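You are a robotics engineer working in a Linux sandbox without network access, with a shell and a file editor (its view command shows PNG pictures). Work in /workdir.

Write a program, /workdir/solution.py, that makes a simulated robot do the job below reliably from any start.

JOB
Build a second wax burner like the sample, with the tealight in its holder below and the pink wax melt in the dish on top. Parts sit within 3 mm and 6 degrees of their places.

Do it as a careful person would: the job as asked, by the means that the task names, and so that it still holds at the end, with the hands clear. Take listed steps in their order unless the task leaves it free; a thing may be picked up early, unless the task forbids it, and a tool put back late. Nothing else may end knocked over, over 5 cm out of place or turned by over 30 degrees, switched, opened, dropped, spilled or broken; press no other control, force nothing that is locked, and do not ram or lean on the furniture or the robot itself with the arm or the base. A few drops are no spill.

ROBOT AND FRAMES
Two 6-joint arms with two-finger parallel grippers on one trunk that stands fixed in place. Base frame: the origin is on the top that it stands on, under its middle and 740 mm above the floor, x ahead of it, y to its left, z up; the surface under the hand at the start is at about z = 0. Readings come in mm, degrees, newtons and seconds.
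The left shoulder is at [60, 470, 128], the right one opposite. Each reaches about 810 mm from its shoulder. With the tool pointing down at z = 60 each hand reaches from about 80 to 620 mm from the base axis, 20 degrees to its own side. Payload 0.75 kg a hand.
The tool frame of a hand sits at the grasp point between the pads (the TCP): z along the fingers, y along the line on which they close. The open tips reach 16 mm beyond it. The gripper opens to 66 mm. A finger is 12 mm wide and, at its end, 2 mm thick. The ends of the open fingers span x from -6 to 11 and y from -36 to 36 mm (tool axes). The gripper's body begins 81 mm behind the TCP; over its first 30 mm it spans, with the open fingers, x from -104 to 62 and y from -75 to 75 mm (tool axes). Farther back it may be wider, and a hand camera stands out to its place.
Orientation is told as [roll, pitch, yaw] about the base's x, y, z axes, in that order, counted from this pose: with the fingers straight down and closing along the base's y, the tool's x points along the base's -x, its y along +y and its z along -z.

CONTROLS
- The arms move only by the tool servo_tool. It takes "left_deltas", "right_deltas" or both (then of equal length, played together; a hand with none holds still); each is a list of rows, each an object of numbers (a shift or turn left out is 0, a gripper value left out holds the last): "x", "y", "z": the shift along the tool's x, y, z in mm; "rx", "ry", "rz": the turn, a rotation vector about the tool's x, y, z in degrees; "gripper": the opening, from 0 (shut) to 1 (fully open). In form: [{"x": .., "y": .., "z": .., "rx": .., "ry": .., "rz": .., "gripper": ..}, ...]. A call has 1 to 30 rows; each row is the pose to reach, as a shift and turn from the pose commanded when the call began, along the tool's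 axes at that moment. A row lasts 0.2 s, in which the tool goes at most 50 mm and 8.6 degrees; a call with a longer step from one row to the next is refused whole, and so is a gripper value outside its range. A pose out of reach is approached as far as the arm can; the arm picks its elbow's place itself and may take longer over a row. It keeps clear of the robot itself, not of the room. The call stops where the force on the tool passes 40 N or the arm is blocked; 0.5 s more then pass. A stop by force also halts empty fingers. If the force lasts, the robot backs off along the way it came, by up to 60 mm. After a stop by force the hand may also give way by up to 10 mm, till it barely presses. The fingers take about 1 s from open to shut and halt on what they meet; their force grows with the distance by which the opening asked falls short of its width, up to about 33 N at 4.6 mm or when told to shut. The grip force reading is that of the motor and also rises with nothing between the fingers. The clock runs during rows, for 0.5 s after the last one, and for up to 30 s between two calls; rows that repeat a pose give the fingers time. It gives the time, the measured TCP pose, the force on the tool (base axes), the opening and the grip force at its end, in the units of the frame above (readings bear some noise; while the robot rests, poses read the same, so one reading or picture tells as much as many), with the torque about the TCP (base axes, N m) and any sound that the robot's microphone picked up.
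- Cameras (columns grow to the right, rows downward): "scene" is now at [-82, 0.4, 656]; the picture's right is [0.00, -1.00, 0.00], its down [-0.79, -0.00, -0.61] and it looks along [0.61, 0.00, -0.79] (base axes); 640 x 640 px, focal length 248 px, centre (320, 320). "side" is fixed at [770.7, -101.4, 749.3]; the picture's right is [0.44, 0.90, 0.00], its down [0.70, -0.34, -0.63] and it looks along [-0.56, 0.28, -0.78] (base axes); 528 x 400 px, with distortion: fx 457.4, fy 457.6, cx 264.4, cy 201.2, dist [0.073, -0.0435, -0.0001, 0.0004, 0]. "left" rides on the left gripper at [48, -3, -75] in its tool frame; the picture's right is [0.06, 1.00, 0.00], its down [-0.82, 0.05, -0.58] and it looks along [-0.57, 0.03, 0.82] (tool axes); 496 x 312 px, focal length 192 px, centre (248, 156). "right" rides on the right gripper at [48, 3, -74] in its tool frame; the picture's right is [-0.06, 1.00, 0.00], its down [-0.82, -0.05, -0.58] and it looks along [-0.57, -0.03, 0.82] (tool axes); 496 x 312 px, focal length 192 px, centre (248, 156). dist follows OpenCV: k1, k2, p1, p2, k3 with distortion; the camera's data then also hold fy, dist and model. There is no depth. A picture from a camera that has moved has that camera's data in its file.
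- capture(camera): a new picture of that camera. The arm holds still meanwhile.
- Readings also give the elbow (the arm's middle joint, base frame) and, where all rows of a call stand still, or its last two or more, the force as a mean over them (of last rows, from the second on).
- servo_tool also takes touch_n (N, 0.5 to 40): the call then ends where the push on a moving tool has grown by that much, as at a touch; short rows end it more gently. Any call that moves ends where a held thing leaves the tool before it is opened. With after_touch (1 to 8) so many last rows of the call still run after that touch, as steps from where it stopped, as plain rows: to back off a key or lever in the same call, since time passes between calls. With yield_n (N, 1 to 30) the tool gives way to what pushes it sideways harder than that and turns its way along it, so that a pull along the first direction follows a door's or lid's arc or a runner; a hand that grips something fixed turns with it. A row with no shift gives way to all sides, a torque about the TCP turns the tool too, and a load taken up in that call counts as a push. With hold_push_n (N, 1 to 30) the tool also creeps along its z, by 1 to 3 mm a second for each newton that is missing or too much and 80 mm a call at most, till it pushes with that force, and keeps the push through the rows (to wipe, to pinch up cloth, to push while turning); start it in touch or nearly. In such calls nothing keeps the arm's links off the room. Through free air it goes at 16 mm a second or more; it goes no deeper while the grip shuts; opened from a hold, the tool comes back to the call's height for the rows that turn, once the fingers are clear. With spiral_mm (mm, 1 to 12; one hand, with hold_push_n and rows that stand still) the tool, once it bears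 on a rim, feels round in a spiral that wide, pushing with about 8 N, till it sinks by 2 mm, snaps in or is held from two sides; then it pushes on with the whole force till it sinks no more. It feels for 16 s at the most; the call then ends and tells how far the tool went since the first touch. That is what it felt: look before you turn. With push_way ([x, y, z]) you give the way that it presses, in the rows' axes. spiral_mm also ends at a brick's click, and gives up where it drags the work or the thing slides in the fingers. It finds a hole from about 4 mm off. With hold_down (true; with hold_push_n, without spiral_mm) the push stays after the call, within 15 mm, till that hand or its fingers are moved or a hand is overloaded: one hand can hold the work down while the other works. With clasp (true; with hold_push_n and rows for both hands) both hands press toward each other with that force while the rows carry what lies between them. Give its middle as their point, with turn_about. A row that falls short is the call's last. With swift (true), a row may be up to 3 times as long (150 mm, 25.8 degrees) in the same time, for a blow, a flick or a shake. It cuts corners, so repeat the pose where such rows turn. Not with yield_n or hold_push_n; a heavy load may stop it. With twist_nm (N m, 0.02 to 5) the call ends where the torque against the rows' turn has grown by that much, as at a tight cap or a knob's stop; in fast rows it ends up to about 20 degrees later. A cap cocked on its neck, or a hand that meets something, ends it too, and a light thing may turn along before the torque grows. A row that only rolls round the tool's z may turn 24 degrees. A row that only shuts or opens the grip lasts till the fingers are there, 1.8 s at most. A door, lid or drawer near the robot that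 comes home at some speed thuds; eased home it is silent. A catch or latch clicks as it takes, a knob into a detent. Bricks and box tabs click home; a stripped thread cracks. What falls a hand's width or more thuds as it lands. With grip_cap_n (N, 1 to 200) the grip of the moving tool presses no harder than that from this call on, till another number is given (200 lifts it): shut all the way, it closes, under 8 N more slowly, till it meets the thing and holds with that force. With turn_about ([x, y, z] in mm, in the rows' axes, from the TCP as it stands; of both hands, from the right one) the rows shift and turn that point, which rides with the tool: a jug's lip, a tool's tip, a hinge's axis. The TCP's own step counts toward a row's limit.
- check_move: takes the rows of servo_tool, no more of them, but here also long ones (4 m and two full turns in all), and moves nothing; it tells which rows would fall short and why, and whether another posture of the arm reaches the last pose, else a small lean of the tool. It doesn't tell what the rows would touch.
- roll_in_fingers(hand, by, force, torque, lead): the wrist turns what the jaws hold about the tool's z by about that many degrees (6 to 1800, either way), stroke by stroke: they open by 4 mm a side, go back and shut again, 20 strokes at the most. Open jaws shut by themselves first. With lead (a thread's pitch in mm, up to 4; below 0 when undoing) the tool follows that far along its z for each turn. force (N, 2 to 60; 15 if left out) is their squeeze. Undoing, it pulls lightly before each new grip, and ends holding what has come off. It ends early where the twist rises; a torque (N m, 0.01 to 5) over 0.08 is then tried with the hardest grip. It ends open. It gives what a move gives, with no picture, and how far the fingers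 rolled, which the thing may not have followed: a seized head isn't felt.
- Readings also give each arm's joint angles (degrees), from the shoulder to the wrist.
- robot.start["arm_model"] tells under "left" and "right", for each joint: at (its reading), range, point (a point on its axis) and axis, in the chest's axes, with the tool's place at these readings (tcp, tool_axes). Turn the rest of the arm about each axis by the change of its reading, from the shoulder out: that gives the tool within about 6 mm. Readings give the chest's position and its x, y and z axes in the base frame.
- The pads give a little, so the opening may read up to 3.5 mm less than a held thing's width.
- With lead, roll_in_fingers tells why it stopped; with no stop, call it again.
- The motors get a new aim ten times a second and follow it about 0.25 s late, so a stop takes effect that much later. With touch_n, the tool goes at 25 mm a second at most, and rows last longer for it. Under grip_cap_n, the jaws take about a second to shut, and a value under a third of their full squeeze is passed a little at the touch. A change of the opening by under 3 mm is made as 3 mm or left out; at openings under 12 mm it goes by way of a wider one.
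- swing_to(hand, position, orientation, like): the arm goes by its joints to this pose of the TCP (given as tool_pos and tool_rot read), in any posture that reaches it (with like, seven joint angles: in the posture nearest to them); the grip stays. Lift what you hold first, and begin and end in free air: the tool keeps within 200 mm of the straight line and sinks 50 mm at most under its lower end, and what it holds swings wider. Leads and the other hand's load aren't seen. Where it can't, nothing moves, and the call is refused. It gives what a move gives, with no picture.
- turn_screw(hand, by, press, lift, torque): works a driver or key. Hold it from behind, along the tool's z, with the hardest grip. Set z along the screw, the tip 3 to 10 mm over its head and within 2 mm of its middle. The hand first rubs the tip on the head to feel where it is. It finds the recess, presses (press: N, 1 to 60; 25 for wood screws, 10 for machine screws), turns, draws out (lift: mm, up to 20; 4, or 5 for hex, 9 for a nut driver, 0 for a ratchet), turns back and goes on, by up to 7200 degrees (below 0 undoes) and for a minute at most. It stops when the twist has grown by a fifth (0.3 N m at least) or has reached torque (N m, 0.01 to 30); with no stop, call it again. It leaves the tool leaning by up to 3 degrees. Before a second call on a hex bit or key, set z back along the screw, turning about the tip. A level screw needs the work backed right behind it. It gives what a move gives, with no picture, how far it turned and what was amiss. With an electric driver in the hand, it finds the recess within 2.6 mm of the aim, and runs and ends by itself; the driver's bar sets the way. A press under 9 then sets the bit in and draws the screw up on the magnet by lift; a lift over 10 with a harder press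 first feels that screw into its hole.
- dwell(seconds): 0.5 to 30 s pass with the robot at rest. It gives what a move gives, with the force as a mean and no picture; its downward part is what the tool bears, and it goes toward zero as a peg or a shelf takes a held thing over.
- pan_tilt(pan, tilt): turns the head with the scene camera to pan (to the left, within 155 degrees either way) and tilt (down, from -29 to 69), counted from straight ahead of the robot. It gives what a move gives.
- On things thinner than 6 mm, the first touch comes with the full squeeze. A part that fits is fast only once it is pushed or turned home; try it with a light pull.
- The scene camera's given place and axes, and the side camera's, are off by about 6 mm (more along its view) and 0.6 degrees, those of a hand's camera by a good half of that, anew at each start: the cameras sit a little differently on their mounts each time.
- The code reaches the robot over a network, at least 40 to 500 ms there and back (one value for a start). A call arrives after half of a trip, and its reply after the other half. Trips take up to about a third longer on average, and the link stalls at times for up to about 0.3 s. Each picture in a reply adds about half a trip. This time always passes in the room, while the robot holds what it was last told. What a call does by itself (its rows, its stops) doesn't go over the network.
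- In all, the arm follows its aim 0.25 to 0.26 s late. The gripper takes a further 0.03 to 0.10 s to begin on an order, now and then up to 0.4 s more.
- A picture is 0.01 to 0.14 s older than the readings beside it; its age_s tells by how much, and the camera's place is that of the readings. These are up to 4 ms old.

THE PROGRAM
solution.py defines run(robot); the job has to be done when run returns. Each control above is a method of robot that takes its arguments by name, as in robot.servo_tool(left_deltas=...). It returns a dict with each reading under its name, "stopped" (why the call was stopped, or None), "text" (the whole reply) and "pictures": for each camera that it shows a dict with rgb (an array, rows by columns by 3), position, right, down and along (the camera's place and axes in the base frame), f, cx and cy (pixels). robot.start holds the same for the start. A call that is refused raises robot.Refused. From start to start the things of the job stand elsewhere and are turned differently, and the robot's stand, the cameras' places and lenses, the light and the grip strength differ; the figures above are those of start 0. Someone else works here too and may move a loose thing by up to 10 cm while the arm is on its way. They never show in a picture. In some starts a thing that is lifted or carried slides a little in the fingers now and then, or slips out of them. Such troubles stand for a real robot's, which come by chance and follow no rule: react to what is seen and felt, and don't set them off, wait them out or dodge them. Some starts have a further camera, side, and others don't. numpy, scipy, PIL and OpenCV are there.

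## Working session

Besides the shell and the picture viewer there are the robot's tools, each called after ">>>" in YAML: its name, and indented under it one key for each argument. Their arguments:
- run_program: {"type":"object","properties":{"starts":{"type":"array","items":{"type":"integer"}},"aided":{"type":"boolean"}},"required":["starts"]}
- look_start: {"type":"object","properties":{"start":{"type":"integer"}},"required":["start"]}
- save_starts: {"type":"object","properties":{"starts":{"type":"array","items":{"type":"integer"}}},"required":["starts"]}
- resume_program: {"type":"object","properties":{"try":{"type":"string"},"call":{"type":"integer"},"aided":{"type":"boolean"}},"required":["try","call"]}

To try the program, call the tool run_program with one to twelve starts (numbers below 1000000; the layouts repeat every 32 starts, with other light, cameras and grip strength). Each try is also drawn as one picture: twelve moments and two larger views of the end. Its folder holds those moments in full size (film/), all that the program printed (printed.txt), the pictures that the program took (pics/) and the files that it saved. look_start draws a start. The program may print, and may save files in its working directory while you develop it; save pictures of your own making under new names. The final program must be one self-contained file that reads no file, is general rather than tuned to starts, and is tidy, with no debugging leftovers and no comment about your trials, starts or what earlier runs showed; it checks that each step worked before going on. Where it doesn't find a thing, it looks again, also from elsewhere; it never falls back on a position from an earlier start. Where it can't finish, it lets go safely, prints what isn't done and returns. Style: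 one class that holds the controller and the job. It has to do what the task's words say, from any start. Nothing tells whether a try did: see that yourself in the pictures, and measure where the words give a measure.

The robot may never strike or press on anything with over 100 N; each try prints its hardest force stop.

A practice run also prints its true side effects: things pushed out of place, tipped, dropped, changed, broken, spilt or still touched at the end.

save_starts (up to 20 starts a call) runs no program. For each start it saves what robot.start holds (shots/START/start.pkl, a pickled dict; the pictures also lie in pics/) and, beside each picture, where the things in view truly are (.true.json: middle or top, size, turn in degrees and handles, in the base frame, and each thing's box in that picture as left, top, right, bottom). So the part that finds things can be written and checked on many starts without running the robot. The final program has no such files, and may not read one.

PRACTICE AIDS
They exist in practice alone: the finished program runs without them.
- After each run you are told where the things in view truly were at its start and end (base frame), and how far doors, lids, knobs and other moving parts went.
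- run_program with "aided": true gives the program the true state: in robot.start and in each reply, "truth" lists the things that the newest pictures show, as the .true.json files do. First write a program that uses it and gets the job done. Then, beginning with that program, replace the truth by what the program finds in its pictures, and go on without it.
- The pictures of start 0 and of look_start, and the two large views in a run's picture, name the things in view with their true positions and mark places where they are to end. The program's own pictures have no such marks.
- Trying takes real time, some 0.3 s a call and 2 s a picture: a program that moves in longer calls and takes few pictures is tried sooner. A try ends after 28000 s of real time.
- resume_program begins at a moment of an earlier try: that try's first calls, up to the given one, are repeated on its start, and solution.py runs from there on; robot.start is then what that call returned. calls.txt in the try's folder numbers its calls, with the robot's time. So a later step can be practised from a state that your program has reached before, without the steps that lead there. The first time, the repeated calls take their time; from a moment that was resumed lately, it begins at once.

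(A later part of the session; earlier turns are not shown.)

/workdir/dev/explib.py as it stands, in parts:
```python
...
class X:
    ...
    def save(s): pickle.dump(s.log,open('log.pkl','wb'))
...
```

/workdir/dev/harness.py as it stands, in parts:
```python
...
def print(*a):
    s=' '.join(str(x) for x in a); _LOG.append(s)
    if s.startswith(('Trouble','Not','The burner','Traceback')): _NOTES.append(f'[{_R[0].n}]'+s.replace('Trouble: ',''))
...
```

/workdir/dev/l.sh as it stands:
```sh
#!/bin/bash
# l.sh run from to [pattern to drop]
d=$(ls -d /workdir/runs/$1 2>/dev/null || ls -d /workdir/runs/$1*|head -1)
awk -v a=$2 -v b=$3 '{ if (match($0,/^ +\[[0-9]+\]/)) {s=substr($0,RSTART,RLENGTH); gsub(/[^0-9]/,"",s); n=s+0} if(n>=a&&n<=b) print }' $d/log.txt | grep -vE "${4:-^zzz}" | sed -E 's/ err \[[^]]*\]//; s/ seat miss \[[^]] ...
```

View /workdir/runs/046_start13/L170.jpg

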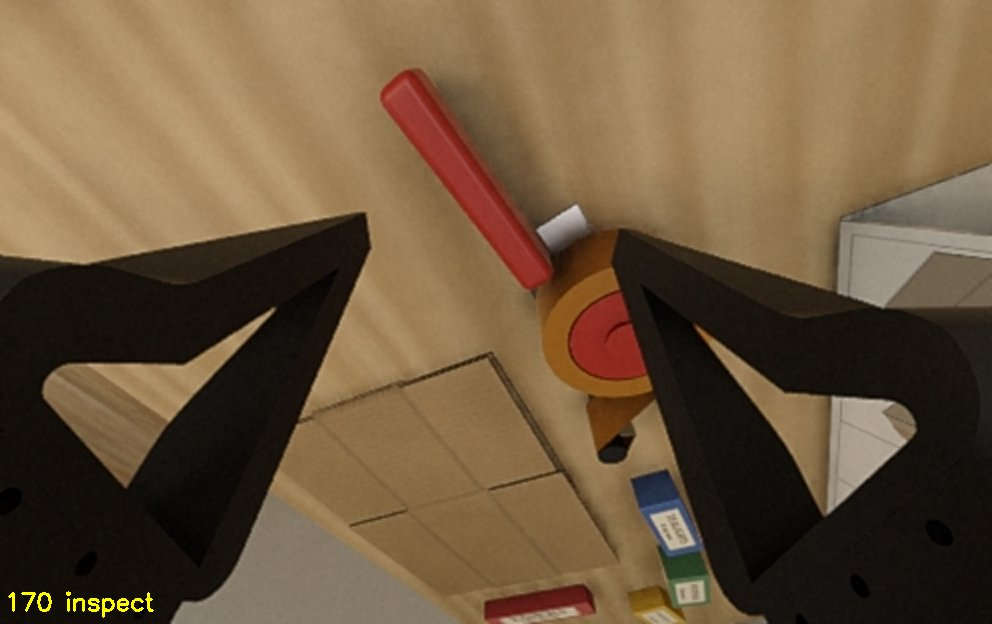

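```bash
cd /workdir && ls runs/046_start13/L1[5-7]*; ./dev/l.sh 046_start13 158 172 'line<|settle'; python3 -c "
from PIL import Image
import glob
f=sorted(glob.glob('runs/046_start13/L16*.jpg'))+sorted(glob.glob('runs/046_start4/L16*.jpg'))
print(f)
ims=[Image.open(x).resize((620,390)) for x in f]
W=Image.new('RGB',(1240,390*((len(ims)+1)//2)))
for i,im in enumerate(ims): W.paste(im,(620*(i%2),390*(i//2)))
W.save('pics/z.png')"
```

```text
runs/046_start13/L152.jpg
runs/046_start13/L155.jpg
runs/046_start13/L158.jpg
runs/046_start13/L165.jpg
runs/046_start13/L170.jpg
runs/046_start13/L172.jpg
 [158] look left check_load tool [-107.6 58.6 61.3] w 27.9 corr [0. -0.7 0.2 -0.1 0 0.] hits 178/194 base:0.85/34 leg 1:1.00/23 ring:0.91/118
 ring held [-3.3 40.3 -12.9] ax(0.2,-0.2) at [-140.7 35.6 48.] ax(-0.5,0.0) TRUE-est [0.3 -0.2 0.] tilt 0 base [0.6 0 -0.]
== ring put 158 243.5
 [159] travel n=12 miss [-1.8 1.6 0.7 0 0.3 0.1] F [3.1 -3.6 0.2] w 27.9
Trouble: INJECT ring r=25
 [160] grip 36 -> 36.0 force 0.5
 [163] grip 66 -> 66.0 force 0.0
Trouble: the ring slipped out of the fingers
== ring find 163 253.2
 [164] travel n=20 miss [0.5 -1.4 -0.1 -0.2 -0.1 -0.4] F [2.2 -3.3 1.9] w 66.0
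 [165] look left inspect tool [-25.2 45.8 203.7] w 66.0 corr [0.1 0 1.4 -0.1 0.2 0.1] hits 804/866 base:0.68/79 holder:1.00/110 tealight:1.00/60 leg 1:0.73/92 leg 2:0.98/96 leg 3:1.00/96 melt:0.99/100
 search ring False 0.91/118 TRUE [-37.8 66.7 61.] tilt 65
 [166] park n=18 miss [-2.3 2.4 3. -0.5 1.2 0.] F [-1.6 -1. -1.2] w 66.0
 search ring True [479.5 196.3 0.] ax(-0.0,-0.0) 0.65/192 TRUE [-37.8 66.7 61.] tilt 65
== ring sight 168 270.6
 [169] travel n=14 miss [-0.5 -0.1 -2.8 -0.1 0.6 0.2] F [-0.5 0.2 0.] w 66.0
 [170] look left inspect tool [478.9 196.2 166.2] w 66.0 corr [0 0 -0.6 0 0 -0.] hits 0/0 
 ring at [479.5 196.3 0.] ax(-0.0,-0.0) TRUE-est [-517.3 -129.6 56.] tilt 65 base [-0.8 0.3 -0.]
 search ring False 0.65/192 TRUE [-37.8 66.7 61.] tilt 65
Trouble: the ring is not where it was
== ring find 170 275.4
 [171] travel n=3 miss [0.6 2.5 0 -0.2 -0.2 0.] F [-0.1 -0.3 0.4] w 66.0
 [172] look left inspect tool [480. 198.8 200.] w 66.0 corr [0 0 0 0 0 -0.] hits 0/0 
 search ring False 0.65/192 TRUE [-37.8 66.7 61.] tilt 65
['runs/046_start13/L165.jpg', 'runs/046_start4/L160.jpg', 'runs/046_start4/L167.jpg']
```

View /workdir/pics/z.png

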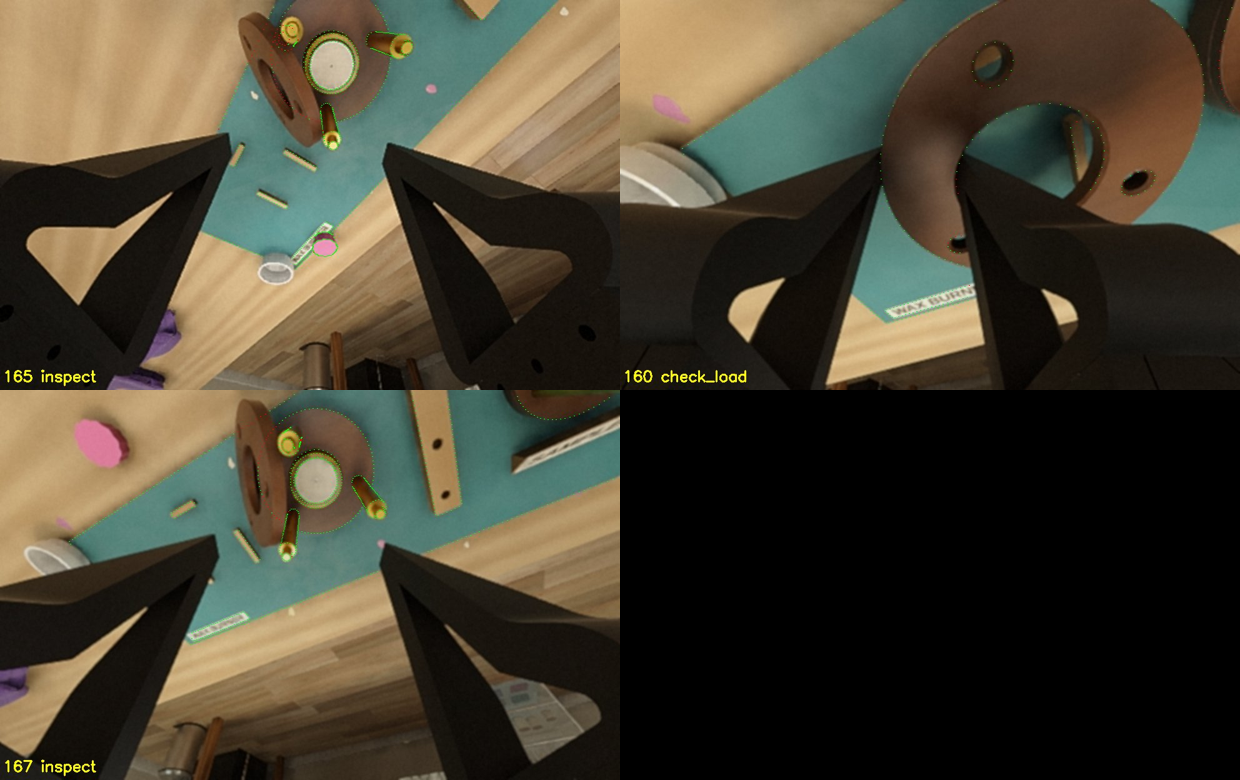

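```bash
cd /workdir && cat src/a_shapes.py
```

```text
"""Builds a wax burner like the sample on the kit board.

The head camera finds the board and the loose parts. The hand cameras fit the edges of
known shapes, which tells where the hand truly is, where each part lies and how it sits
in the fingers. Poses are 4 x 4 matrices in the board's frame (origin on the table under
its middle, x toward the sample, z up). Units are mm, degrees and newtons.
"""
from copy import copy
from itertools import chain as chained, product
from types import SimpleNamespace as Record

import cv2
import numpy as np
from scipy.spatial.transform import Rotation

UP = np.array([0.0, 0, 1])
DOWN = np.diag([-1.0, 1, -1, 1])


# ---------------------------------------------------------------- poses

def frame(shift=(0, 0, 0), turn=(0, 0, 0)):
    pose = np.eye(4)
    pose[:3, :3] = cv2.Rodrigues(np.radians(np.array(turn, float)))[0]
    pose[:3, 3] = shift
    return pose


def inverse(pose):
    return np.linalg.inv(pose)


def carry(pose, points):
    return np.asarray(points) @ pose[:3, :3].T + pose[:3, 3]


def nudge(pose, step):
    """The pose shifted by step[:3] and turned about its own origin by step[3:]."""
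    moved = frame(turn=step[3:]) @ pose
    moved[:3, 3] = pose[:3, 3] + step[:3]
    return moved


def raised(pose, height):
    return frame(UP * height) @ pose


def gap(start, end):
    """The step that nudges start onto end."""
    turn = Rotation.from_matrix(end[:3, :3] @ start[:3, :3].T).as_rotvec(degrees=True)
    return np.r_[end[:3, 3] - start[:3, 3], turn]


def length(vectors):
    return np.linalg.norm(vectors, axis=-1)


def unit(vectors):
    return vectors / np.maximum(length(vectors), 1e-9)[..., None]


def angle_between(a, b):
    return np.degrees(np.arccos(np.clip(unit(a) @ unit(b), -1, 1)))


def aligned(pose, axis):
    """The pose turned the shortest way so that its z lies along axis."""
    turn = unit(np.cross(pose[:3, 2], axis)) * angle_between(pose[:3, 2], axis)
    return nudge(pose, np.r_[0, 0, 0, turn])


def tipped(tilt, bearing):
    """A pose whose z is tilted toward a bearing while its y stays level."""
    return frame(turn=(0, 0, bearing)) @ frame(turn=(0, tilt, 0))


def tilt_of(pose):
    return angle_between(pose[:3, 2], UP)


def spokes(count):
    angles = (np.arange(count) + 0.5) * 2 * np.pi / count
    return np.c_[np.cos(angles), np.sin(angles), np.zeros(count)]


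def ramp(value, zero, one):
    return np.clip((value - zero) / (one - zero), 0, 1)


# ---------------------------------------------------------------- shapes

# A cue is a mix of red, green and blue that is higher on a surface than beside it.
# Any change of colour will do for a surface that mirrors.
MIRROR = (0, 0, 0)
TEAL, WOOD, GOLD = (-1, 0.5, 0.5), (1, -0.2, -0.2), (1, 0.7, -0.7)
WHITE, BRIGHT, DARK = (0.2, 0.5, 1), (1, 1, 1), (-1, -1, -1)


def edge_rows(points, along, outward, cue, facing=-1):
    """Edge samples: point, direction, way off the surface, cue, least turn to the eye."""
    rows = np.zeros((len(points), 13))
    rows[:, :3], rows[:, 3:6], rows[:, 6:9] = points, along, outward
    rows[:, 9:12], rows[:, 12] = unit(np.array(cue, float)), facing
    return rows


def hoop(radius, height, cue, count, outward=1, facing=-1, centre=(0, 0)):
    radial = spokes(count)
    points = radial * radius + [*centre, height]
    return edge_rows(points, np.cross(UP, radial), radial * outward, cue, facing)


def scallop(radius, height, facing=-1):
    """A rim with twelve lobes."""
    radial, phase = spokes(72), spokes(6)[np.arange(72) % 6]
    along = unit(np.cross(UP, radial) + 0.37 * phase[:, 1:2] * radial)
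    points = radial * radius * (1 - 0.031 * phase[:, :1]) + UP * height
    return edge_rows(points, along, np.cross(along, UP), MIRROR, facing)


def stroke(start, end, outward, cue, count):
    start, end = np.array(start, float), np.array(end, float)
    points = start + np.outer((np.arange(count) + 0.5) / count, end - start)
    return edge_rows(points, unit(end - start), outward, cue)


def rectangle(centre, half, cue, spacing):
    rows = []
    for side, (across, along) in product((-1, 1), (np.eye(3)[:2], np.eye(3)[1::-1])):
        middle, reach = centre + side * across * (across[:2] @ half), along * (along[:2] @ half)
        rows.append(stroke(middle - reach, middle + reach, side * across, cue,
                           int(2 * length(reach) / spacing)))
    return np.vstack(rows)


def shape(edges=(), tubes=(), flanks=(), swell=0.2, spin=0, tint=None, face=None, pitch=None):
    """Tubes (inner and outer radius, bottom, top) give the solid; flanks are cylinders
    (radius, bottom, top, cue) whose outline shows. Swell is by how much its edges may
    seem to lie outside or inside, spin by how much it may be turned otherwise than thought.
    Tint is its colour between the two radii of face. Pitch is the turn after which it looks
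    the same again (None: any)."""
    return Record(edges=np.vstack([np.zeros((0, 13)), *edges]), tubes=tubes, flanks=flanks,
                  radius=max((tube[1] for tube in tubes), default=0),
                  height=max((tube[3] for tube in tubes), default=0),
                  swell=swell, spin=spin, tint=tint, face=face, pitch=pitch)


def unlike_turns(form):
    """A few turns about its axis that cover all the ways in which a shape may look."""
    return [UP * form.pitch * step / 4 for step in range(4)] if form.pitch else [UP * 0]


def holes(radius, height):
    return [hoop(radius, height, BRIGHT, 14, -1, centre=hole) for hole in HOLES]


# The kit's design: the board, where it is laid out for each part, and the holes for the legs.
BOARD_HALF, BOARD_TOP = np.array([300.0, 105]), 9.0
BASE_AT, RING_AT, SAMPLE_AT = (0, 38, 9), (-142, 35, 18), (228, 40, 9)
LEGS_AT = [(112, y, 14) for y in (-35, 15, 65)]
HOLES = [(42 * np.cos(a), 42 * np.sin(a)) for a in np.radians([90, 210, 330])]

# What is fixed on the board, as middle of the top and half sizes: the rack, the ring's
# three rails and the label.
FITTINGS = [((112, 15, 26.2), (13, 68)), ((-178.5, 5, 18), (3, 23)), ((-105.5, 5, 18), (3, 23)),
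            ((-142, 73.3, 18), (16, 3)), ((-233, -92, 9), (56, 8))]

RIM = rectangle(UP * BOARD_TOP, BOARD_HALF, TEAL, 5)
BOARD = shape([RIM, *(rectangle(*fitting, WOOD, 4) for fitting in FITTINGS)], swell=0)
BASE = shape(
    [hoop(55.8, 18, WOOD, 100), hoop(25.7, 18, BRIGHT, 40, -1), *holes(4.85, 17.7)],
    [(0, 56, 0, 13), (24.6, 56, 13, 18)], swell=0.1, tint='wood', face=(8, 52), pitch=120)
RING = shape(
    [hoop(54.9, 9.6, MIRROR, 100), hoop(26.8, 8.7, MIRROR, 50, -1), *holes(5.7, 10)],
    [(26.3, 55, 0, 10)], tint='wood', face=(30, 52), pitch=120)
LEG = shape(
    [hoop(6.3, 12, MIRROR, 20, facing=0.1), hoop(6.5, 92, MIRROR, 20), hoop(3.1, 103, GOLD, 14)],
    [(0, 3.7, 0, 12), (0, 6.5, 12, 92), (0, 3.4, 92, 103)],
    [(6.3, 12, 92, MIRROR), (3.7, 93, 102, MIRROR)], tint='brass')
HOLDER = shape(
    [hoop(24, 16.9, MIRROR, 60), hoop(20.85, 17.7, MIRROR, 50, -1),
     hoop(24, 0.6, MIRROR, 60, facing=0.08)],
    [(0, 24, 0, 4), (20.3, 24, 4, 17.8)], tint='gold', face=(0, 23))
TEALIGHT = shape(
    [hoop(19.1, 15.9, WHITE, 60), hoop(19, 0, MIRROR, 40, facing=0.25)],
    [(0, 19, 0, 16)], [(19, 0, 16, MIRROR)], swell=0.35, tint='white', face=(0, 17))
DISH = shape(
    [hoop(28.9, 25.9, WHITE, 70), hoop(25.6, 25.9, WHITE, 50, -1)],
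    [(0, 25.5, 0, 4), (22, 25.5, 4, 10), (25, 29, 10, 26)], tint='white', face=(0, 28))
MELT = shape(
    [scallop(19.25, 18), scallop(16.75, 0, 0.2)],
    [(0, 16.6, 0, 12), (0, 19.2, 12, 18)], spin=9, tint='pink', face=(0, 17), pitch=30)

# One finger's outline in the tool frame, y counted outward from its pad: the far and
# near corners of the tip, two points up the outer side, and one up the inner side.
FINGER = np.array([(-1.1, 0, 16.1), (8.7, 0.36, 17), (14.7, 14.7, -14), (15.5, 24, -24),
                   (-32.6, 8.7, -70)])


def finger_outline(width, side):
    return (FINGER + [0, width / 2, 0]) * [1, side, 1]


def fingers(width):
    rows = []
    for side in (-1, 1):
        far, near, outer, _, inner = finger_outline(width, side)
        rows += [stroke(far, near, (0, -side, 1), DARK, 7)[1:-1],
                 stroke(near, outer, (1, 0, 1), DARK, 24)[2:],
                 stroke(far, inner, (0, -side, 0), DARK, 36)[2:25]]
    return shape(rows, swell=0)


def thing(name, form, pose, spread=None):
    """Something in the scene. Spread is the doubt about its pose (None: it is fixed).
    While it is held, its pose is counted from the tool. What is built in moves as one."""
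    return Record(name=name, shape=form, pose=pose, spread=spread, held=False, built=False,
                  match=0.0, seen=0, swell=0.0)


def outline(form, eye):
    """A shape's edge samples as seen from eye, which is given in the shape's own frame."""
    rows = [form.edges]
    distance = max(length(eye[:2]), 1e-6)
    bearing = np.arctan2(eye[1], eye[0])
    for (radius, bottom, top, cue), side in product(form.flanks, (-1, 1)):
        if distance > 2 * radius:
            angle = bearing + side * np.arccos(radius / distance)
            outward = np.array([np.cos(angle), np.sin(angle), 0])
            rows.append(stroke(outward * radius + UP * bottom, outward * radius + UP * top,
                               outward, cue, int((top - bottom) / 3)))
    return np.vstack(rows)


def hidden(form, pose, points, eye, margin):
    """Which of the points the shape, grown by margin, hides from eye."""
    start, eye = carry(inverse(pose), points), carry(inverse(pose), eye)
    way = unit(eye - start)
    far = length(eye - start)
    climb = np.where(np.abs(way[:, 2]) < 1e-6, 1e-6, way[:, 2])
    nearest = -(start[:, :2] * way[:, :2]).sum(1) / np.maximum((way[:, :2] ** 2).sum(1), 1e-9)
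    covered = np.zeros(len(points), bool)
    for inner, outer, bottom, top in form.tubes:
        ends = np.sort((np.array([[bottom], [top]]) - start[:, 2]) / climb, 0)
        enter, leave = np.maximum(ends[0], 3.0), np.minimum(ends[1], far)
        spots = np.stack([enter, leave, np.clip(nearest, enter, leave)])
        radii = length(start[:, :2] + spots[..., None] * way[:, :2])
        covered |= (enter < leave) & (radii[2] < outer + margin) & (radii.max(0) > inner - margin)
    return covered


def board_edge(point):
    """How far a point lies outside the board (below 0: inside), and the way outward."""
    beyond = np.abs(point[:2]) - BOARD_HALF
    way = np.maximum(beyond, 0) if beyond.max() > 0 else np.eye(2)[beyond.argmax()]
    return beyond @ unit(way), np.r_[unit(way) * np.sign(point[:2]), 0]


def middle_of(form, pose):
    return carry(pose, UP * form.height / 2)


def rested(form, pose):
    """The pose of a loose part that stands flat, lies on its side, or leans from the board
    down to the table."""
    tilt, ground = tilt_of(pose), ground_under(middle_of(form, pose))
    if tilt < 7:
        return raised(aligned(pose, UP), ground - pose[2, 3])
    if abs(tilt - 90) < 3:
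        return raised(aligned(pose, pose[:3, 2] * [1, 1, 0]), ground + form.radius - pose[2, 3])
    return raised(pose, form.tubes[0][1] * np.sin(np.radians(tilt)) - pose[2, 3])


def misfit(form, pose):
    """By how much a part at rest in this pose would miss the board's edge or cut into it."""
    beyond, foot = board_edge(pose[:3, 3])[0], form.tubes[0][1]
    if tilt_of(pose) > 7:
        return abs(pose[2, 3] + beyond * np.tan(np.radians(tilt_of(pose))) - BOARD_TOP)
    return max(beyond if pose[2, 3] > BOARD_TOP / 2 else foot - beyond, 0)


def clearance(form, pose, cloud):
    """Least distance from a shape to a cloud of points and to the ground."""
    points = carry(inverse(pose), cloud)
    radial, height, least = length(points[:, :2]), points[:, 2], 99
    for inner, outer, bottom, top in form.tubes:
        sides = [radial - outer, (inner or -99) - radial, bottom - height, height - top]
        rims = carry(pose, np.vstack([spokes(18) * outer + UP * end for end in (bottom, top)]))
        least = min(least, np.max(sides, 0).min(initial=99), height_over_ground(rims))
    return least


def unrest(form, pose, cloud):
    """By how much a part in this pose cuts into things, hovers, or is free to topple."""
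    middle, hinge = frame(middle_of(form, pose)), unit(np.cross(UP, pose[:3, 2]))
    rocked = [middle @ frame(turn=hinge * side) @ inverse(middle) @ pose for side in (-6, 6)]
    return (max(-clearance(form, pose, cloud) - 2, 0)
            + max(*(clearance(form, pose, cloud) - 1 for pose in rocked), 0))


def come_to_rest(form, turn, eye, point, cloud):
    """The pose, turned so, with its middle as far along the ray through point as it can be
    while it sinks from above without cutting into anything."""
    way = (point - eye) / (eye[2] - point[2])
    cloud = cloud[length(np.cross(cloud - eye, unit(way))) < form.radius + form.height / 2 + 10]
    sunk = max(eye[2] - 190, 45)
    while True:
        pose = frame(eye + way * sunk) @ turn @ frame(-UP * form.height / 2)
        room = clearance(form, pose, cloud)
        if room < 0.4:
            return pose
        sunk += room / length(way)


def ground_under(points, margin=0):
    return BOARD_TOP * (np.abs(points[..., :2]) < BOARD_HALF + margin).all(-1)


def height_over_ground(points, margin=0):
    return (points[:, 2] - ground_under(points, margin)).min()
```

```bash
cd /workdir && sed -n 99,200p runs/046_start27/log.txt | grep -E "plan|search|Trouble|==|judged" | sed -E 's/ +/ /g' | cut -c1-170; ls runs/046_start27/L0[5-8]*
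```

```text
Trouble: INJECT tealight r=27
Trouble: the tealight slipped out of the fingers
== tealight find 68 117.9
 search tealight True [ 2.7 36.5 25.9] ax(-0.0,0.0) yaw 0.1 0.91/64 TRUE [19.6 11.7 47. ] tilt 35
 plan tealight False spot None 8.6s
 plan leg 1 right cost 12 q [64.4 14.3 98.8 0.2 67.1 33.7] lean 0 spot None 0.7s
== leg 1 pick 70 120.7
== leg 1 put 80 145.7
 search leg 1 True [-0.8 80.1 15. ] ax(-0.0,0.0) yaw 0.1 0.90/94 TRUE [ 0.2 80.1 67. ] tilt 0
 judged leg 1 built
 plan tealight False spot None 7.2s
 plan leg 2 right cost 22 q [ 69.3 2.3 111.5 4.9 54.4 -23.6] lean 12 spot None 1.5s
== leg 2 pick 97 172.3
Trouble: the leg 2 slipped out of the fingers
 plan tealight False spot None 7.0s
== leg 2 find 110 203.2
 search leg 2 True [111.8 15. 14. ] ax(-0.1,-0.0) yaw -0.0 1.00/97 TRUE [112.5 15.9 65. ] tilt 0
 plan tealight False spot None 7.2s
 plan leg 2 right cost 22 q [ 69.2 2.8 110.9 5.2 55.1 -24. ] lean 12 spot None 2.1s
== leg 2 pick 112 212.9
== leg 2 put 122 237.9
runs/046_start27/L050.jpg
runs/046_start27/L052.jpg
runs/046_start27/L054.jpg
runs/046_start27/L056.jpg
runs/046_start27/L060.jpg
runs/046_start27/L063.jpg
runs/046_start27/L070.jpg
runs/046_start27/L072.jpg
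runs/046_start27/L074.jpg
runs/046_start27/L077.jpg
runs/046_start27/L080.jpg
runs/046_start27/L082.jpg
runs/046_start27/L086.jpg
```

View /workdir/runs/046_start27/L070.jpg

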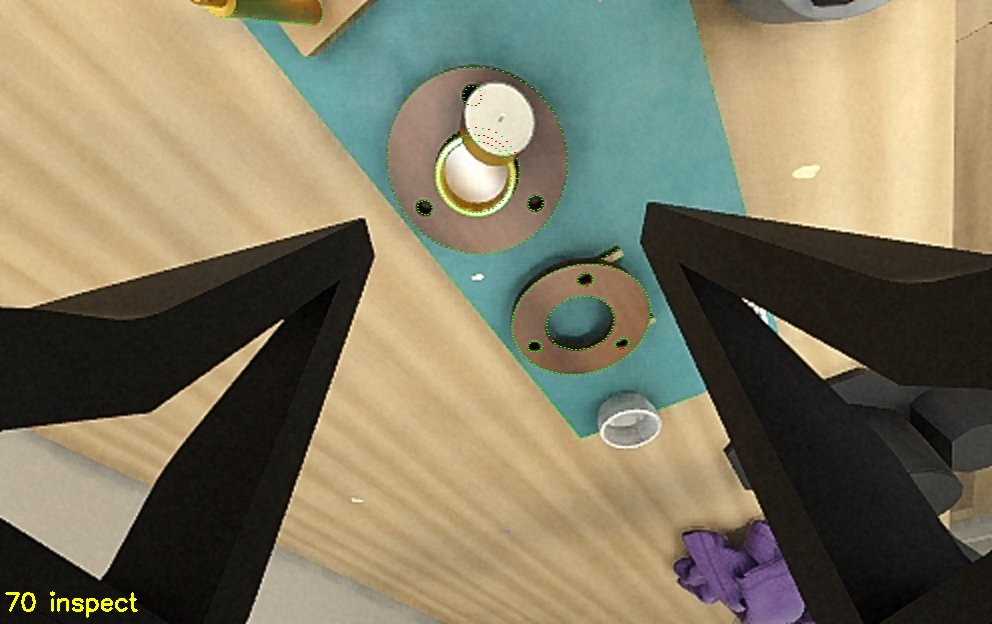

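```bash
cd /workdir && cat src/b_vision.py; cat dev/rp.py
```

```text
# ---------------------------------------------------------------- pictures

def camera_pose(picture):
    pose = frame(picture['position'])
    axes = np.array([picture['right'], picture['down'], picture['along']]).T
    pose[:3, :3] = Rotation.from_matrix(axes).as_matrix()
    return pose


def make_view(picture, tool, mount, doubt, width=None, cast=None):
    """A picture with the pose of what carries the camera and the covariance of that pose.
    For a hand's camera, width is the opening, and the fingers are masked."""
    rgb = np.array(picture['rgb'], np.float32)
    view = Record(rgb=rgb, f=picture['f'], centre=np.array([picture['cx'], picture['cy']]) - 0.5,
                  tool=tool, mount=mount, doubt=doubt, width=width, cast=cast, tints=None,
                  masked=np.ones(rgb.shape[:2], np.uint8))
    view.masked[3:-3, 3:-3] = 0
    for side in (-1, 1) if width is not None else ():
        corners = finger_outline(width, side)
        corners = np.vstack([corners[:4], corners[3:] + [0, 120 * side, 0], corners[4:]])
        polygon = [project(view, carry(tool, corners))[0].round().astype(np.int32)]
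        cv2.fillPoly(view.masked, polygon, 2)
        cv2.polylines(view.masked, polygon, True, 2, 5)
    return view


def eye_of(view):
    return (view.tool @ view.mount)[:3, 3]


def pose_in(view, body):
    return view.tool @ body.pose if body.held else body.pose


def project(view, points):
    """Pixels of the points, and the points in the camera's frame."""
    local = carry(inverse(view.tool @ view.mount), points)
    return local[..., :2] / np.maximum(local[..., 2:], 5) * view.f + view.centre, local


def sample(image, pixels, outside=0, method=cv2.INTER_LINEAR):
    grid = np.clip(pixels, -99, 9999).astype(np.float32).reshape(len(pixels), -1, 2)
    values = cv2.remap(image, grid, None, method, borderValue=outside)
    return values.reshape(pixels.shape[:-1] + image.shape[2:])


def in_sight(view, points):
    """Whether the points lie in the picture and not behind a finger."""
    pixels, local = project(view, points)
    masked = sample(view.masked, pixels, 1, cv2.INTER_NEAREST)
    clear = masked == 0
    if view.width is not None:
        held = carry(inverse(view.tool), points)
        clear |= (masked == 2) & (np.abs(held[..., 1]) < view.width / 2 + 2) & (held[..., 2] < 10)
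    return clear & (local[..., 2] > 20)


def hues(view, cast=(0, 0)):
    """How much more red and blue than green each pixel has, and how light it is."""
    smooth = cv2.GaussianBlur(view.rgb, (0, 0), 0.6)
    red, green, blue = np.log(smooth + 10).transpose(2, 0, 1)
    return red - green - cast[0], blue - green - cast[1], smooth.max(2)


def colour_cast(view):
    """How far a camera shifts red and blue, judged by the table's hue."""
    red, blue, light = hues(view)
    table = (np.abs(red - 0.17) < 0.13) & (np.abs(blue + 0.33) < 0.2) & (light > 130)
    if table.sum() < 2000:
        return 0, 0
    return np.median(red[table]) - 0.17, np.median(blue[table]) + 0.3


def tints(view):
    """For each colour, how well each pixel fits it."""
    if view.tints is None:
        red, blue, light = hues(view, view.cast or colour_cast(view))
        brass = ramp(blue, -0.52, -0.75) * ramp(red + 0.45 * blue, 0.15, 0.05) * ramp(light, 35, 60)
        view.tints = {
            'table': ramp(np.abs(red - 0.17), 0.16, 0.1) * ramp(np.abs(blue + 0.3), 0.2, 0.12),
            'teal': ramp(red, -0.1, -0.22) * ramp(light, 30, 60),
            'pink': ramp(red, 0.12, 0.25) * ramp(blue, -0.03, 0.08) * ramp(light, 60, 110),
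            'gold': ramp(blue, -0.36, -0.55) * ramp(red, 0.5, 0.4) * ramp(light, 70, 110),
            'brass': cv2.morphologyEx(brass, cv2.MORPH_CLOSE, np.ones((7, 7))),
            'wood': ramp(red, 0.2, 0.29) * ramp(blue, 0.05, -0.03) * ramp(blue, -0.6, -0.45),
            'white': (ramp(blue, -0.25, -0.15) * ramp(red, -0.17, -0.08) * ramp(red, 0.24, 0.16)
                      * ramp(light, 70, 110))}
    return view.tints


def visible_edges(view, bodies, screens):
    """The bodies' edge samples that neither they nor the screens hide, and whose each is."""
    eye = eye_of(view)
    rows, owners = [], []
    for index, body in enumerate(bodies):
        pose = pose_in(view, body)
        own = outline(body.shape, carry(inverse(pose), eye))
        own[:, :9] = (own[:, :9].reshape(-1, 3) @ pose[:3, :3].T).reshape(-1, 9)
        own[:, :3] += pose[:3, 3]
        rows.append(own)
        owners += [index] * len(own)
    rows, owners = np.vstack(rows), np.array(owners)
    keep = in_sight(view, rows[:, :3])
    keep &= (rows[:, 6:9] * unit(eye - rows[:, :3])).sum(1) > rows[:, 12]
    rows, owners = rows[keep], owners[keep]
    for index, body in enumerate([*bodies, *screens]):
        margin = np.where(owners == index, -0.4, 1.2)
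        keep = ~hidden(body.shape, pose_in(view, body), rows[:, :3], eye, margin)
        rows, owners = rows[keep], owners[keep]
    return rows, owners


def edge_motion(view, bodies, rows, owners):
    """Pixels and normals of edge samples, and how far each moves along its normal as
    the camera is nudged (first six columns) and the bodies are nudged and swell (seven each)."""
    points = rows[:, :3]
    pixels, local = project(view, points)
    along = unit(project(view, points + 0.1 * rows[:, 3:6])[0] - pixels)
    normals = along[:, ::-1] * [1, -1]
    outward = ((project(view, points + 0.1 * rows[:, 6:9])[0] - pixels) * normals).sum(1) / 0.1
    normals *= np.sign(outward)[:, None]
    pull = np.c_[normals, -(normals * local[:, :2]).sum(1) / local[:, 2]] * view.f / local[:, 2:]
    pull = pull @ (view.tool @ view.mount)[:3, :3].T
    motion = np.zeros((len(rows), 6 + 7 * len(bodies)))
    for index, body in enumerate(bodies):
        own = owners == index
        twist = np.radians(np.cross(points[own] - pose_in(view, body)[:3, 3], pull[own]))
        axes = view.tool[:3, :3] if body.held else np.eye(3)
        motion[own, 7 * index + 6:7 * index + 13] = np.c_[pull[own] @ axes, twist @ axes,
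                                                          np.abs(outward[own])]
        if not body.held:
            twist = np.radians(np.cross(points[own] - view.tool[:3, 3], pull[own]))
            motion[own, :6] = -np.c_[pull[own], twist]
    return pixels, normals, motion


def edge_candidates(view, pixels, normals, cues, reach):
    """Offsets and strengths of the steps in colour across each edge sample."""
    offsets = np.arange(-reach - 1.25, reach + 1.3, 0.5)
    lines = pixels[:, None] + normals[:, None] * offsets[:, None]
    colours = sample(view.rgb, lines, method=cv2.INTER_CUBIC)
    steps = colours[:, :-3] - colours[:, 3:]
    slope = np.where(cues.any(1)[:, None], (steps * cues[:, None]).sum(2), length(steps) - 4)
    before, peak, after = slope[:, :-2], slope[:, 1:-1], slope[:, 2:]
    between = 0.25 * (before - after) / np.minimum(before - 2 * peak + after, -1e-3)
    strength = np.maximum(peak - 4, 0) / (np.abs(peak) + 20) * (peak >= before) * (peak > after)
    masked = sample(view.masked, lines, 1, cv2.INTER_NEAREST)[:, 2:-3]
    strength *= (masked == 0) | (masked == masked[:, masked.shape[1] // 2, None])
    return offsets[2:-3] + 0.25 + np.clip(between, -0.25, 0.25), strength


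def joint_doubt(view, bodies, sway):
    """The covariance of all that is fitted. Sway is the doubt about x, y and turn
    that the built-in bodies share."""
    spreads = np.zeros((len(bodies), 7))
    for own, body in zip(spreads, bodies):
        own[5:] = (0, 0.1) if body.held else (body.shape.spin, body.shape.swell)
        own[:6] += 0 if body.spread is None else body.spread
    doubt = np.diag(np.r_[np.zeros(6), spreads.ravel()] ** 2 + 1e-6)
    doubt[:6, :6] += view.doubt
    shared = np.zeros((len(doubt), 3))
    built = [index for index, body in enumerate(bodies) if body.built]
    for index in built:
        x, y = np.radians((bodies[index].pose - bodies[built[0]].pose)[:2, 3])
        shared[7 * index + np.array([6, 7, 11])] = [[1, 0, -y], [0, 1, x], [0, 0, 1]]
    return doubt + (shared * sway) @ (shared * sway).T


def fit(view, bodies, screens=(), breadth=0.8, sway=(1, 1, 0.7)):
    """Moves copies of the view and the bodies, within their doubt, till the bodies' edges
    lie on the picture's. Each body gets the count of its visible samples (seen) and the
    share of them that met an edge (match). What is held keeps the swell that it had."""
    start, starts = view.tool, [body.pose for body in bodies]
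    view, bodies = copy(view), [copy(body) for body in bodies]
    prior = joint_doubt(view, bodies, sway)
    stiffness = np.linalg.inv(prior)
    state, information = np.zeros(len(prior)), stiffness
    swells = np.array([body.swell * body.held for body in bodies])
    for stage in breadth * np.array([1, 0.4, 0.16, 0.06, 0.02]):
        rows, owners = visible_edges(view, bodies, screens)
        met = np.zeros(len(rows), bool)
        if not len(rows):
            break
        rows[:, :3] += rows[:, 6:9] * (swells + state[12::7])[owners, None]
        pixels, normals, motion = edge_motion(view, bodies, rows, owners)
        blur = np.minimum(stage * np.sqrt(((motion @ prior) * motion).sum(1)), 14)
        offsets, strength = edge_candidates(view, pixels, normals, rows[:, 9:12],
                                            np.ceil(2.5 * blur.max() + 2))
        step = np.zeros(len(state))
        for share in (1, 0.8, 0.63, 0.5):
            variance = (share * blur) ** 2 + 0.7
            apart = offsets - (motion @ step)[:, None]
            votes = strength * np.exp(-apart ** 2 / (2 * variance[:, None]))
            total = votes.sum(1) + 1e-9
            weighted = motion.T * total / (total + 0.08) / variance
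            information = weighted @ motion + stiffness
            step = np.linalg.solve(
                information, weighted @ ((votes * offsets).sum(1) / total) - stiffness @ state)
        met = (strength * (np.abs(apart) < 1.1)).max(1) > 0.1
        state += step
        view.tool = nudge(start, state[:6])
        for body, pose, own in zip(bodies, starts, state[6:].reshape(-1, 7)):
            body.pose = nudge(pose, own[:6])
            body.swell = body.swell if body.held else own[6]
    view.doubt = np.linalg.inv(information)[:6, :6]
    view.hits, view.samples = met.sum(), len(met)
    for index, body in enumerate(bodies):
        body.seen = (owners == index).sum()
        body.match = met[owners == index].sum() / max(body.seen, 1)
    return view, bodies


def best_fit(view, bodies, screens):
    """The best of several fits that begin at different places and search more or less widely."""
    best = fit(view, bodies, screens)
    still = np.zeros(6)
    tries = [(still, 0.3, 1, 0), (still, 2.5, 1, 0), (still, 0.8, 5, 0)]
    tries += [(1.2 * side * step, 0.5, 1, 0) for step in np.linalg.cholesky(view.doubt).T
              for side in (-1, 1) if length(step[:3]) + 3 * length(step[3:]) > 2]
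    if any(body.shape.spin and body.seen for body in best[1]):
        tries += [(still, 0.5, 1, spin) for spin in (1.1, -1.1)]
    for step, breadth, sway, spin in tries:
        start, spun = copy(view), [copy(body) for body in bodies]
        start.tool = nudge(view.tool, step)
        for body in spun:
            body.pose = body.pose @ frame(turn=UP * spin * body.shape.spin)
        other = fit(start, spun, screens, breadth, sway)
        if other[0].hits > 1.015 * best[0].hits + 3:
            best = other
    return best


def mount_error(picture, mount, width):
    """How far a hand's camera sits from its given place, by the outline of the fingers."""
    view = make_view(picture, mount, np.eye(4), np.diag(np.square([3.5, 3, 4.5, 0.3, 0.3, 0.3])))
    view.rgb = np.maximum(view.rgb, 50)
    return gap(mount, best_fit(view, [thing('fingers', fingers(width), np.eye(4))], [])[0].tool)


def ground_grid(corner, size, cell, height):
    x, y = np.meshgrid(*(c + np.arange(0, s, cell) for c, s in zip(corner, size)), indexing='ij')
    return np.stack([x, y, np.full_like(x, height)], -1)


def board_guesses(view):
    """Poses of the board that would explain the large teal patches of a view."""
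    cell = 3.0
    grid = ground_grid((-300, -800), (1200, 1600), cell, BOARD_TOP)
    teal = (sample(tints(view)['teal'], project(view, grid)[0]) > 0.5) & in_sight(view, grid)
    teal = cv2.morphologyEx(teal.astype(np.uint8), cv2.MORPH_OPEN, np.ones((3, 3)))
    count, labels = cv2.connectedComponents(cv2.dilate(teal, np.ones((9, 9))))
    for label in range(1, count):
        points = grid[(labels == label) & (teal > 0)][:, :2].astype(np.float32)
        if len(points) * cell ** 2 > 20000:
            centre, size, yaw = cv2.minAreaRect(points)
            yaw += 90 * (size[1] > size[0])
            spare = (2 * BOARD_HALF[0] - max(size)) / 2
            for flip, shift in product((0, 180), (0, spare, -spare) if abs(spare) > 10 else (0,)):
                yield frame((*centre, 0), (0, 0, yaw + flip)) @ frame((shift, 0, 0))


def blobs(view, form, count):
    """Points where a patch of the shape's colour and size shows, the likeliest first.
    The holder may glare and show little colour, so for it a round outline counts as well."""
    cell = 2.0
    grid = ground_grid((-560, -360), (1060, 720), cell, form.height + BOARD_TOP / 2)
    shown = in_sight(view, grid).astype(np.float32)
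    colour = sample(tints(view)[form.tint], project(view, grid)[0]) * shown
    span = np.arange(-(form.radius + 12) // cell, (form.radius + 12) // cell + 1) * cell
    span -= span.mean()
    radius = np.hypot(span[:, None], span)

    def mean_over(inner, outer):
        kernel = ((radius >= inner) & (radius <= outer)).astype(np.float32)
        area = np.maximum(cv2.filter2D(shown, -1, kernel), 0.7 * kernel.sum())
        return cv2.filter2D(colour, -1, kernel) / area

    response = (mean_over(*form.face) + mean_over(0.75 * form.radius, form.radius)
                - 1.2 * mean_over(form.radius + 4, form.radius + 11))
    if form is HOLDER:
        colours = cv2.GaussianBlur(sample(view.rgb, project(view, grid)[0]), (0, 0), 0.7)
        down, across = np.gradient(colours, axis=(0, 1))
        slant = shown * ((across + 1j * down) ** 2).sum(2) / ((across ** 2 + down ** 2).sum(2) + 60)
        rim = np.exp(2j * np.arctan2(span[:, None], span)) * (abs(radius - form.radius + 1) < cell)
        rim /= np.abs(rim).sum()
        roundness = cv2.filter2D(slant.real, -1, rim.real) + cv2.filter2D(slant.imag, -1, rim.imag)
        response += np.maximum(roundness - 0.2, 0)
    for _ in range(count):
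        best = np.unravel_index(response.argmax(), response.shape)
        if response[best] < 0.25:
            return
        yield grid[best]
        response[length(grid - grid[best]) < form.radius] = 0


def rods(view, known):
    """Middles and turns of a leg that would explain the brass which known bodies do not:
    for each of the largest patches, standing, and the likeliest for several tilts."""
    eye, brass = eye_of(view), tints(view)['brass'] * (view.masked == 0)
    rows, columns = np.nonzero(brass > 0.25)
    rays = np.c_[(np.c_[columns, rows] - view.centre) / view.f, np.ones(len(rows))]
    rays = rays @ (view.tool @ view.mount)[:3, :3].T
    feet = eye + rays * eye[2] / np.maximum(-rays[:, 2:], 0.05)
    far = length(feet - eye)
    free = (np.abs(feet[:, :2]) < BOARD_HALF + [160, 320]).all(1) & (far < 2 * eye[2])
    for body in known:
        if body.shape.tint in ('brass', 'gold'):
            free &= ~hidden(body.shape, pose_in(view, body), feet, eye, 0.012 * eye[2])
    brass[rows[~free], columns[~free]] = 0
    labels = cv2.connectedComponents((brass > 0.25).astype(np.uint8))[1][rows, columns]
    sizes = np.bincount(labels, free, 1)
    for label in np.argsort(-sizes)[:min((sizes > 12).sum(), 4)]:
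        patch = np.flatnonzero(labels == label)
        top = feet[patch[far[patch] >= np.quantile(far[patch], 0.85)]].mean(0)
        top = eye + (top - eye) * (1 - (BOARD_TOP + LEG.height) / eye[2])
        yield top - UP * LEG.height / 2, frame()
        for tilt in (45, 65, 78, 90, 102, 115, 135):
            turns = np.array([tipped(tilt, bearing) for bearing in range(0, 180, 5)])
            height = 20 + 50 * abs(turns[0, 2, 2])
            middles = eye + (feet[patch[::len(patch) // 300 + 1]] - eye) * (1 - height / eye[2])
            marks = turns[:, None, :3, 2] * np.arange(-63, 64, 6)[:, None]
            pixels = project(view, middles[:, None, None] + marks)[0]
            response = sample(brass, pixels) @ np.r_[-1, -1, np.ones(18), -1, -1]
            spot, turn = np.unravel_index(response.argmax(), response.shape)
            if response[spot, turn] > 6:
                for shift in (0, 8, -8) if tilt == 90 else (0,):
                    yield middles[spot] + shift * turns[turn, :3, 2], turns[turn]


def colour_share(view, body, screens):
    """How much of a body's top, or of a leg's shaft, has the body's colour where in sight.
    Metal mirrors other things, so less will do for it. An upright holder may glare white."""
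    form, pose = body.shape, pose_in(view, body)
    if form is LEG:
        marks = np.outer(np.arange(14, 92, 2), UP)
    else:
        radii = np.linspace(*form.face, 5)[1:]
        marks = np.vstack([spokes(16) * radius + UP * form.height for radius in radii])
    points = carry(pose, marks)
    shown = in_sight(view, points)
    for screen in screens:
        shown &= ~hidden(screen.shape, pose_in(view, screen), points, eye_of(view), 1)
    colour = sample(tints(view)[form.tint], project(view, points)[0])
    share = (colour * shown).sum() / max(shown.sum(), 20)
    least = 0.4 * (form is HOLDER and tilt_of(pose) < 30)
    return np.clip(share * {'brass': 2, 'gold': 3}.get(form.tint, 1), least, 1)


def silhouette_share(view, body, screens):
    """How well a small body's silhouette and the patch of its colour cover each other."""
    eye, middle = eye_of(view), middle_of(body.shape, body.pose)
    sheet = ground_grid((-35, -35), (70, 70), 2.0, 0.0).reshape(-1, 3)
    sheet = carry(aligned(frame(middle), eye - middle), sheet)
    shown = in_sight(view, sheet)
    colour = shown & (sample(tints(view)[body.shape.tint], project(view, sheet)[0]) > 0.25)
    for screen in screens:
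        shown &= ~hidden(screen.shape, screen.pose, sheet, eye, 0)
    covered = hidden(body.shape, body.pose, 2 * sheet - eye, eye, 0)
    return ramp((colour & covered).sum() / ((colour | covered & shown).sum() + 1), 0.5, 0.9)


def slide_of(view, leg):
    """How far a held leg has slid toward its foot, judged by where its brass ends."""
    slides = np.arange(60.0, -1, -1)
    axis = carry(pose_in(view, leg), np.outer(LEG.height + 2 - slides, UP))
    points = axis[:, None] + np.outer((-2, 0, 2), view.tool[:3, 1])
    brass = sample(tints(view)['brass'], project(view, points)[0]).mean(1)
    return slides[np.cumsum(np.where(in_sight(view, axis), brass, 1) - 0.3).argmax()]


def bare(view, spot, radius):
    """Whether a view shows nothing but table and board round a spot."""
    points = spot + np.vstack([spokes(24) * r for r in np.linspace(5, radius, 8)])
    ground = np.maximum(tints(view)['table'], tints(view)['teal'])
    return sample(ground, project(view, points)[0]).mean() > 0.85


from main import *
import main as M, pickle, json, glob, sys
np.set_printoptions(precision=1,suppress=True,linewidth=200)
class Fake:
    Refused=KeyError
    def __init__(s,st): s.start=st
class B(BurnerBuilder):
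    def follow(s,*a,**k): pass
    def park(s,a): pass
    def picture(s,c): return s.pic
class Replay:
    def __init__(s,run,n0=7):
        s.run=run; s.st=pickle.load(open(f'/workdir/shots/{run.split("start")[1]}/start.pkl','rb'))
        s.b=b=B(Fake(s.st)); b.pic=s.pic(n0); b.survey(); s.m0={a.name:a.mount.copy() for a in b.arms}
    def pic(s,n):
        f=glob.glob(f'/workdir/runs/{s.run}/pics/{n:03d}_*.png')[0]; j=json.load(open(f[:-4]+'.json')); j['rgb']=cv2.imread(f)[...,::-1]; s.cam=f[:-4].split('_')[-1]; return j
    def arm(s): return [a for a in s.b.arms if a.name==s.cam][0]
    def cal(s,a,b,c):
        pa,pb=s.pic(a),s.pic(b); arm=s.arm(); m0=s.m0[arm.name]
        arm.mount=nudge(m0,np.median([mount_error(pa,m0,40),mount_error(pb,m0,66)],0)); arm.calibrated=True
        arm.cast=colour_cast(s.look(c))
    def look(s,n,w=66):
        b=s.b; b.pic=s.pic(n); arm=s.arm(); read=b.room@camera_pose(b.pic)@inverse(s.m0[arm.name])
        arm.joints=solve(arm,read,solve(arm,read),as_read=True); arm.width=w
        return b.look(arm)
    def spy(s,v,part,top=3):
        b=s.b; others=b.others(part); steady=copy(v); steady.doubt=np.zeros((6,6)); N=len(outline(part.shape,np.full(3,200)))
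        print('   blobs',[p[:2] for p in blobs(v,part.shape,5)])
        out=[]
        for poses in (b.likely_poses,b.resting_poses,b.fallen_poses):
            for pose,spread,bias in poses(v,part):
                f=fit(steady,[thing('h',part.shape,pose,spread)],others)[1][0]
                c=colour_share(v,f,others); out.append((bias+.65*f.match*min(1,f.seen/(.55*N))+.35*c,poses.__name__[:4],f.pose[:3,3],round(tilt_of(f.pose)),round(f.match,2),int(f.seen),round(float(c),2),any(b.overlap(f,o) for o in others)))
        for o in sorted(out,key=lambda o:-o[0])[:top]: print('   ',round(float(o[0]),2),*o[1:])
```

```bash
cd /workdir && ./dev/l.sh 046_start4 66 82 'line<|settle' | cut -c1-190; ls runs/046_start4/L07*
```

```text
 [66] look left check_load tool [-149.6 -122.1 66.1] w 36.3 corr [-0.4 0 -0.1 0.1 0.2 -0.1] hits 168/171 tealight:0.97/67
 tealight held [-13.6 0.1 -24.5] ax(33.9,-0.5) at [-150.3 -113.6 39.4] ax(-2.4,-20.7) TRUE-est [-1.3 -0.5 -1.1] tilt 18 base [-0.3 0 -0.]
== tealight put 66 115.3
 [67] travel n=15 miss [2.8 4.3 -0.6 0.1 0.3 -0.5] F [0.7 -0.8 -0.5] w 36.3
Trouble: INJECT tealight r=14
 [68] grip 45 -> 45.3 force 0.1
 [71] grip 66 -> 66.0 force 0.1
Trouble: the tealight slipped out of the fingers
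== tealight find 71 126.8
 [72] travel n=12 miss [-1.5 0.9 1.9 0 0.2 -0.3] F [-0.8 -1. -1.1] w 66.0
 [73] look left inspect tool [-9.2 35.6 204.4] w 66.0 corr [0.8 1. 1.5 -0.3 -0.3 -0.2] hits 840/867 base:1.00/151 holder:1.00/110 leg 2:0.90/97 leg 3:0.89/98 ring:0.96/135
 search tealight True [1.4 39.2 26.] ax(-0.0,0.0) 1.00/64 TRUE [1. 39.1 44.] tilt 23
 plan leg 1 left cost 13 q [29.5 0.6 112.7 3.4 66.6 -0.1] lean 0 spot None 0.2s
== leg 1 pick 73 130.6
 [74] travel n=7 miss [-0.5 1.2 -0.7 -0.4 0.3 -0.] F [0.1 -0.4 0.1] w 33.0
 [75] look left pick tool [109.3 62.4 193.2] w 33.0 corr [-0.4 -0.8 -0.4 0.1 0 -0.1] hits 715/733 base:1.00/105 holder:0.89/38 tealight:0.86/21 leg 1:0.99/96 leg 2:0.96/70 ring:0.94/31
 leg 1 at [112. 65.2 14.] ax(0.1,0.2) TRUE-est [-0.3 -0.4 -0.5] tilt 0 base [0.3 -0.3 -0.]
 [77] look left pick tool [110.2 62.9 164.5] w 33.0 corr [-0.2 0 0. 0.1 0 -0.] hits 571/574 base:1.00/93 leg 1:1.00/95 leg 2:1.00/63
 leg 1 at [111.9 65.3 14.] ax(0.1,0.2) TRUE-est [-0.3 -0.5 -0.5] tilt 0 base [0.2 -0.4 -0.]
 [79] look left pick tool [110.5 62.5 108.9] w 33.0 corr [0.2 0.3 0 -0.2 -0.1 0.1] hits 367/388 base:0.97/63 leg 1:0.91/96 leg 2:0.89/54
 leg 1 at [111.9 65.4 14.] ax(0.2,0.6) TRUE-est [-0.4 -1.1 -0.5] tilt 0 base [0.1 -0.5 -0.]
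 [80] grip 0 -> 12.0 force 33.5
 [82] look left check_load tool [111.5 61.8 171.9] w 12.0 corr [-0.2 -0.3 0.1 0.1 0 -0.1] hits 538/566 base:1.00/77 holder:0.87/47 tealight:0.81/26 leg 1:0.83/83 leg 2:1.00/21
 leg 1 held [-3. -0.5 -95.3] ax(-0.6,0.2) at [113.1 64.7 76.6] ax(0.2,0.4) TRUE-est [-0.4 -1.1 -0.1] tilt 0 base [0.4 -0.5 -0.]
== leg 1 put 82 146.8
runs/046_start4/L073.jpg
runs/046_start4/L075.jpg
runs/046_start4/L077.jpg
runs/046_start4/L079.jpg
```

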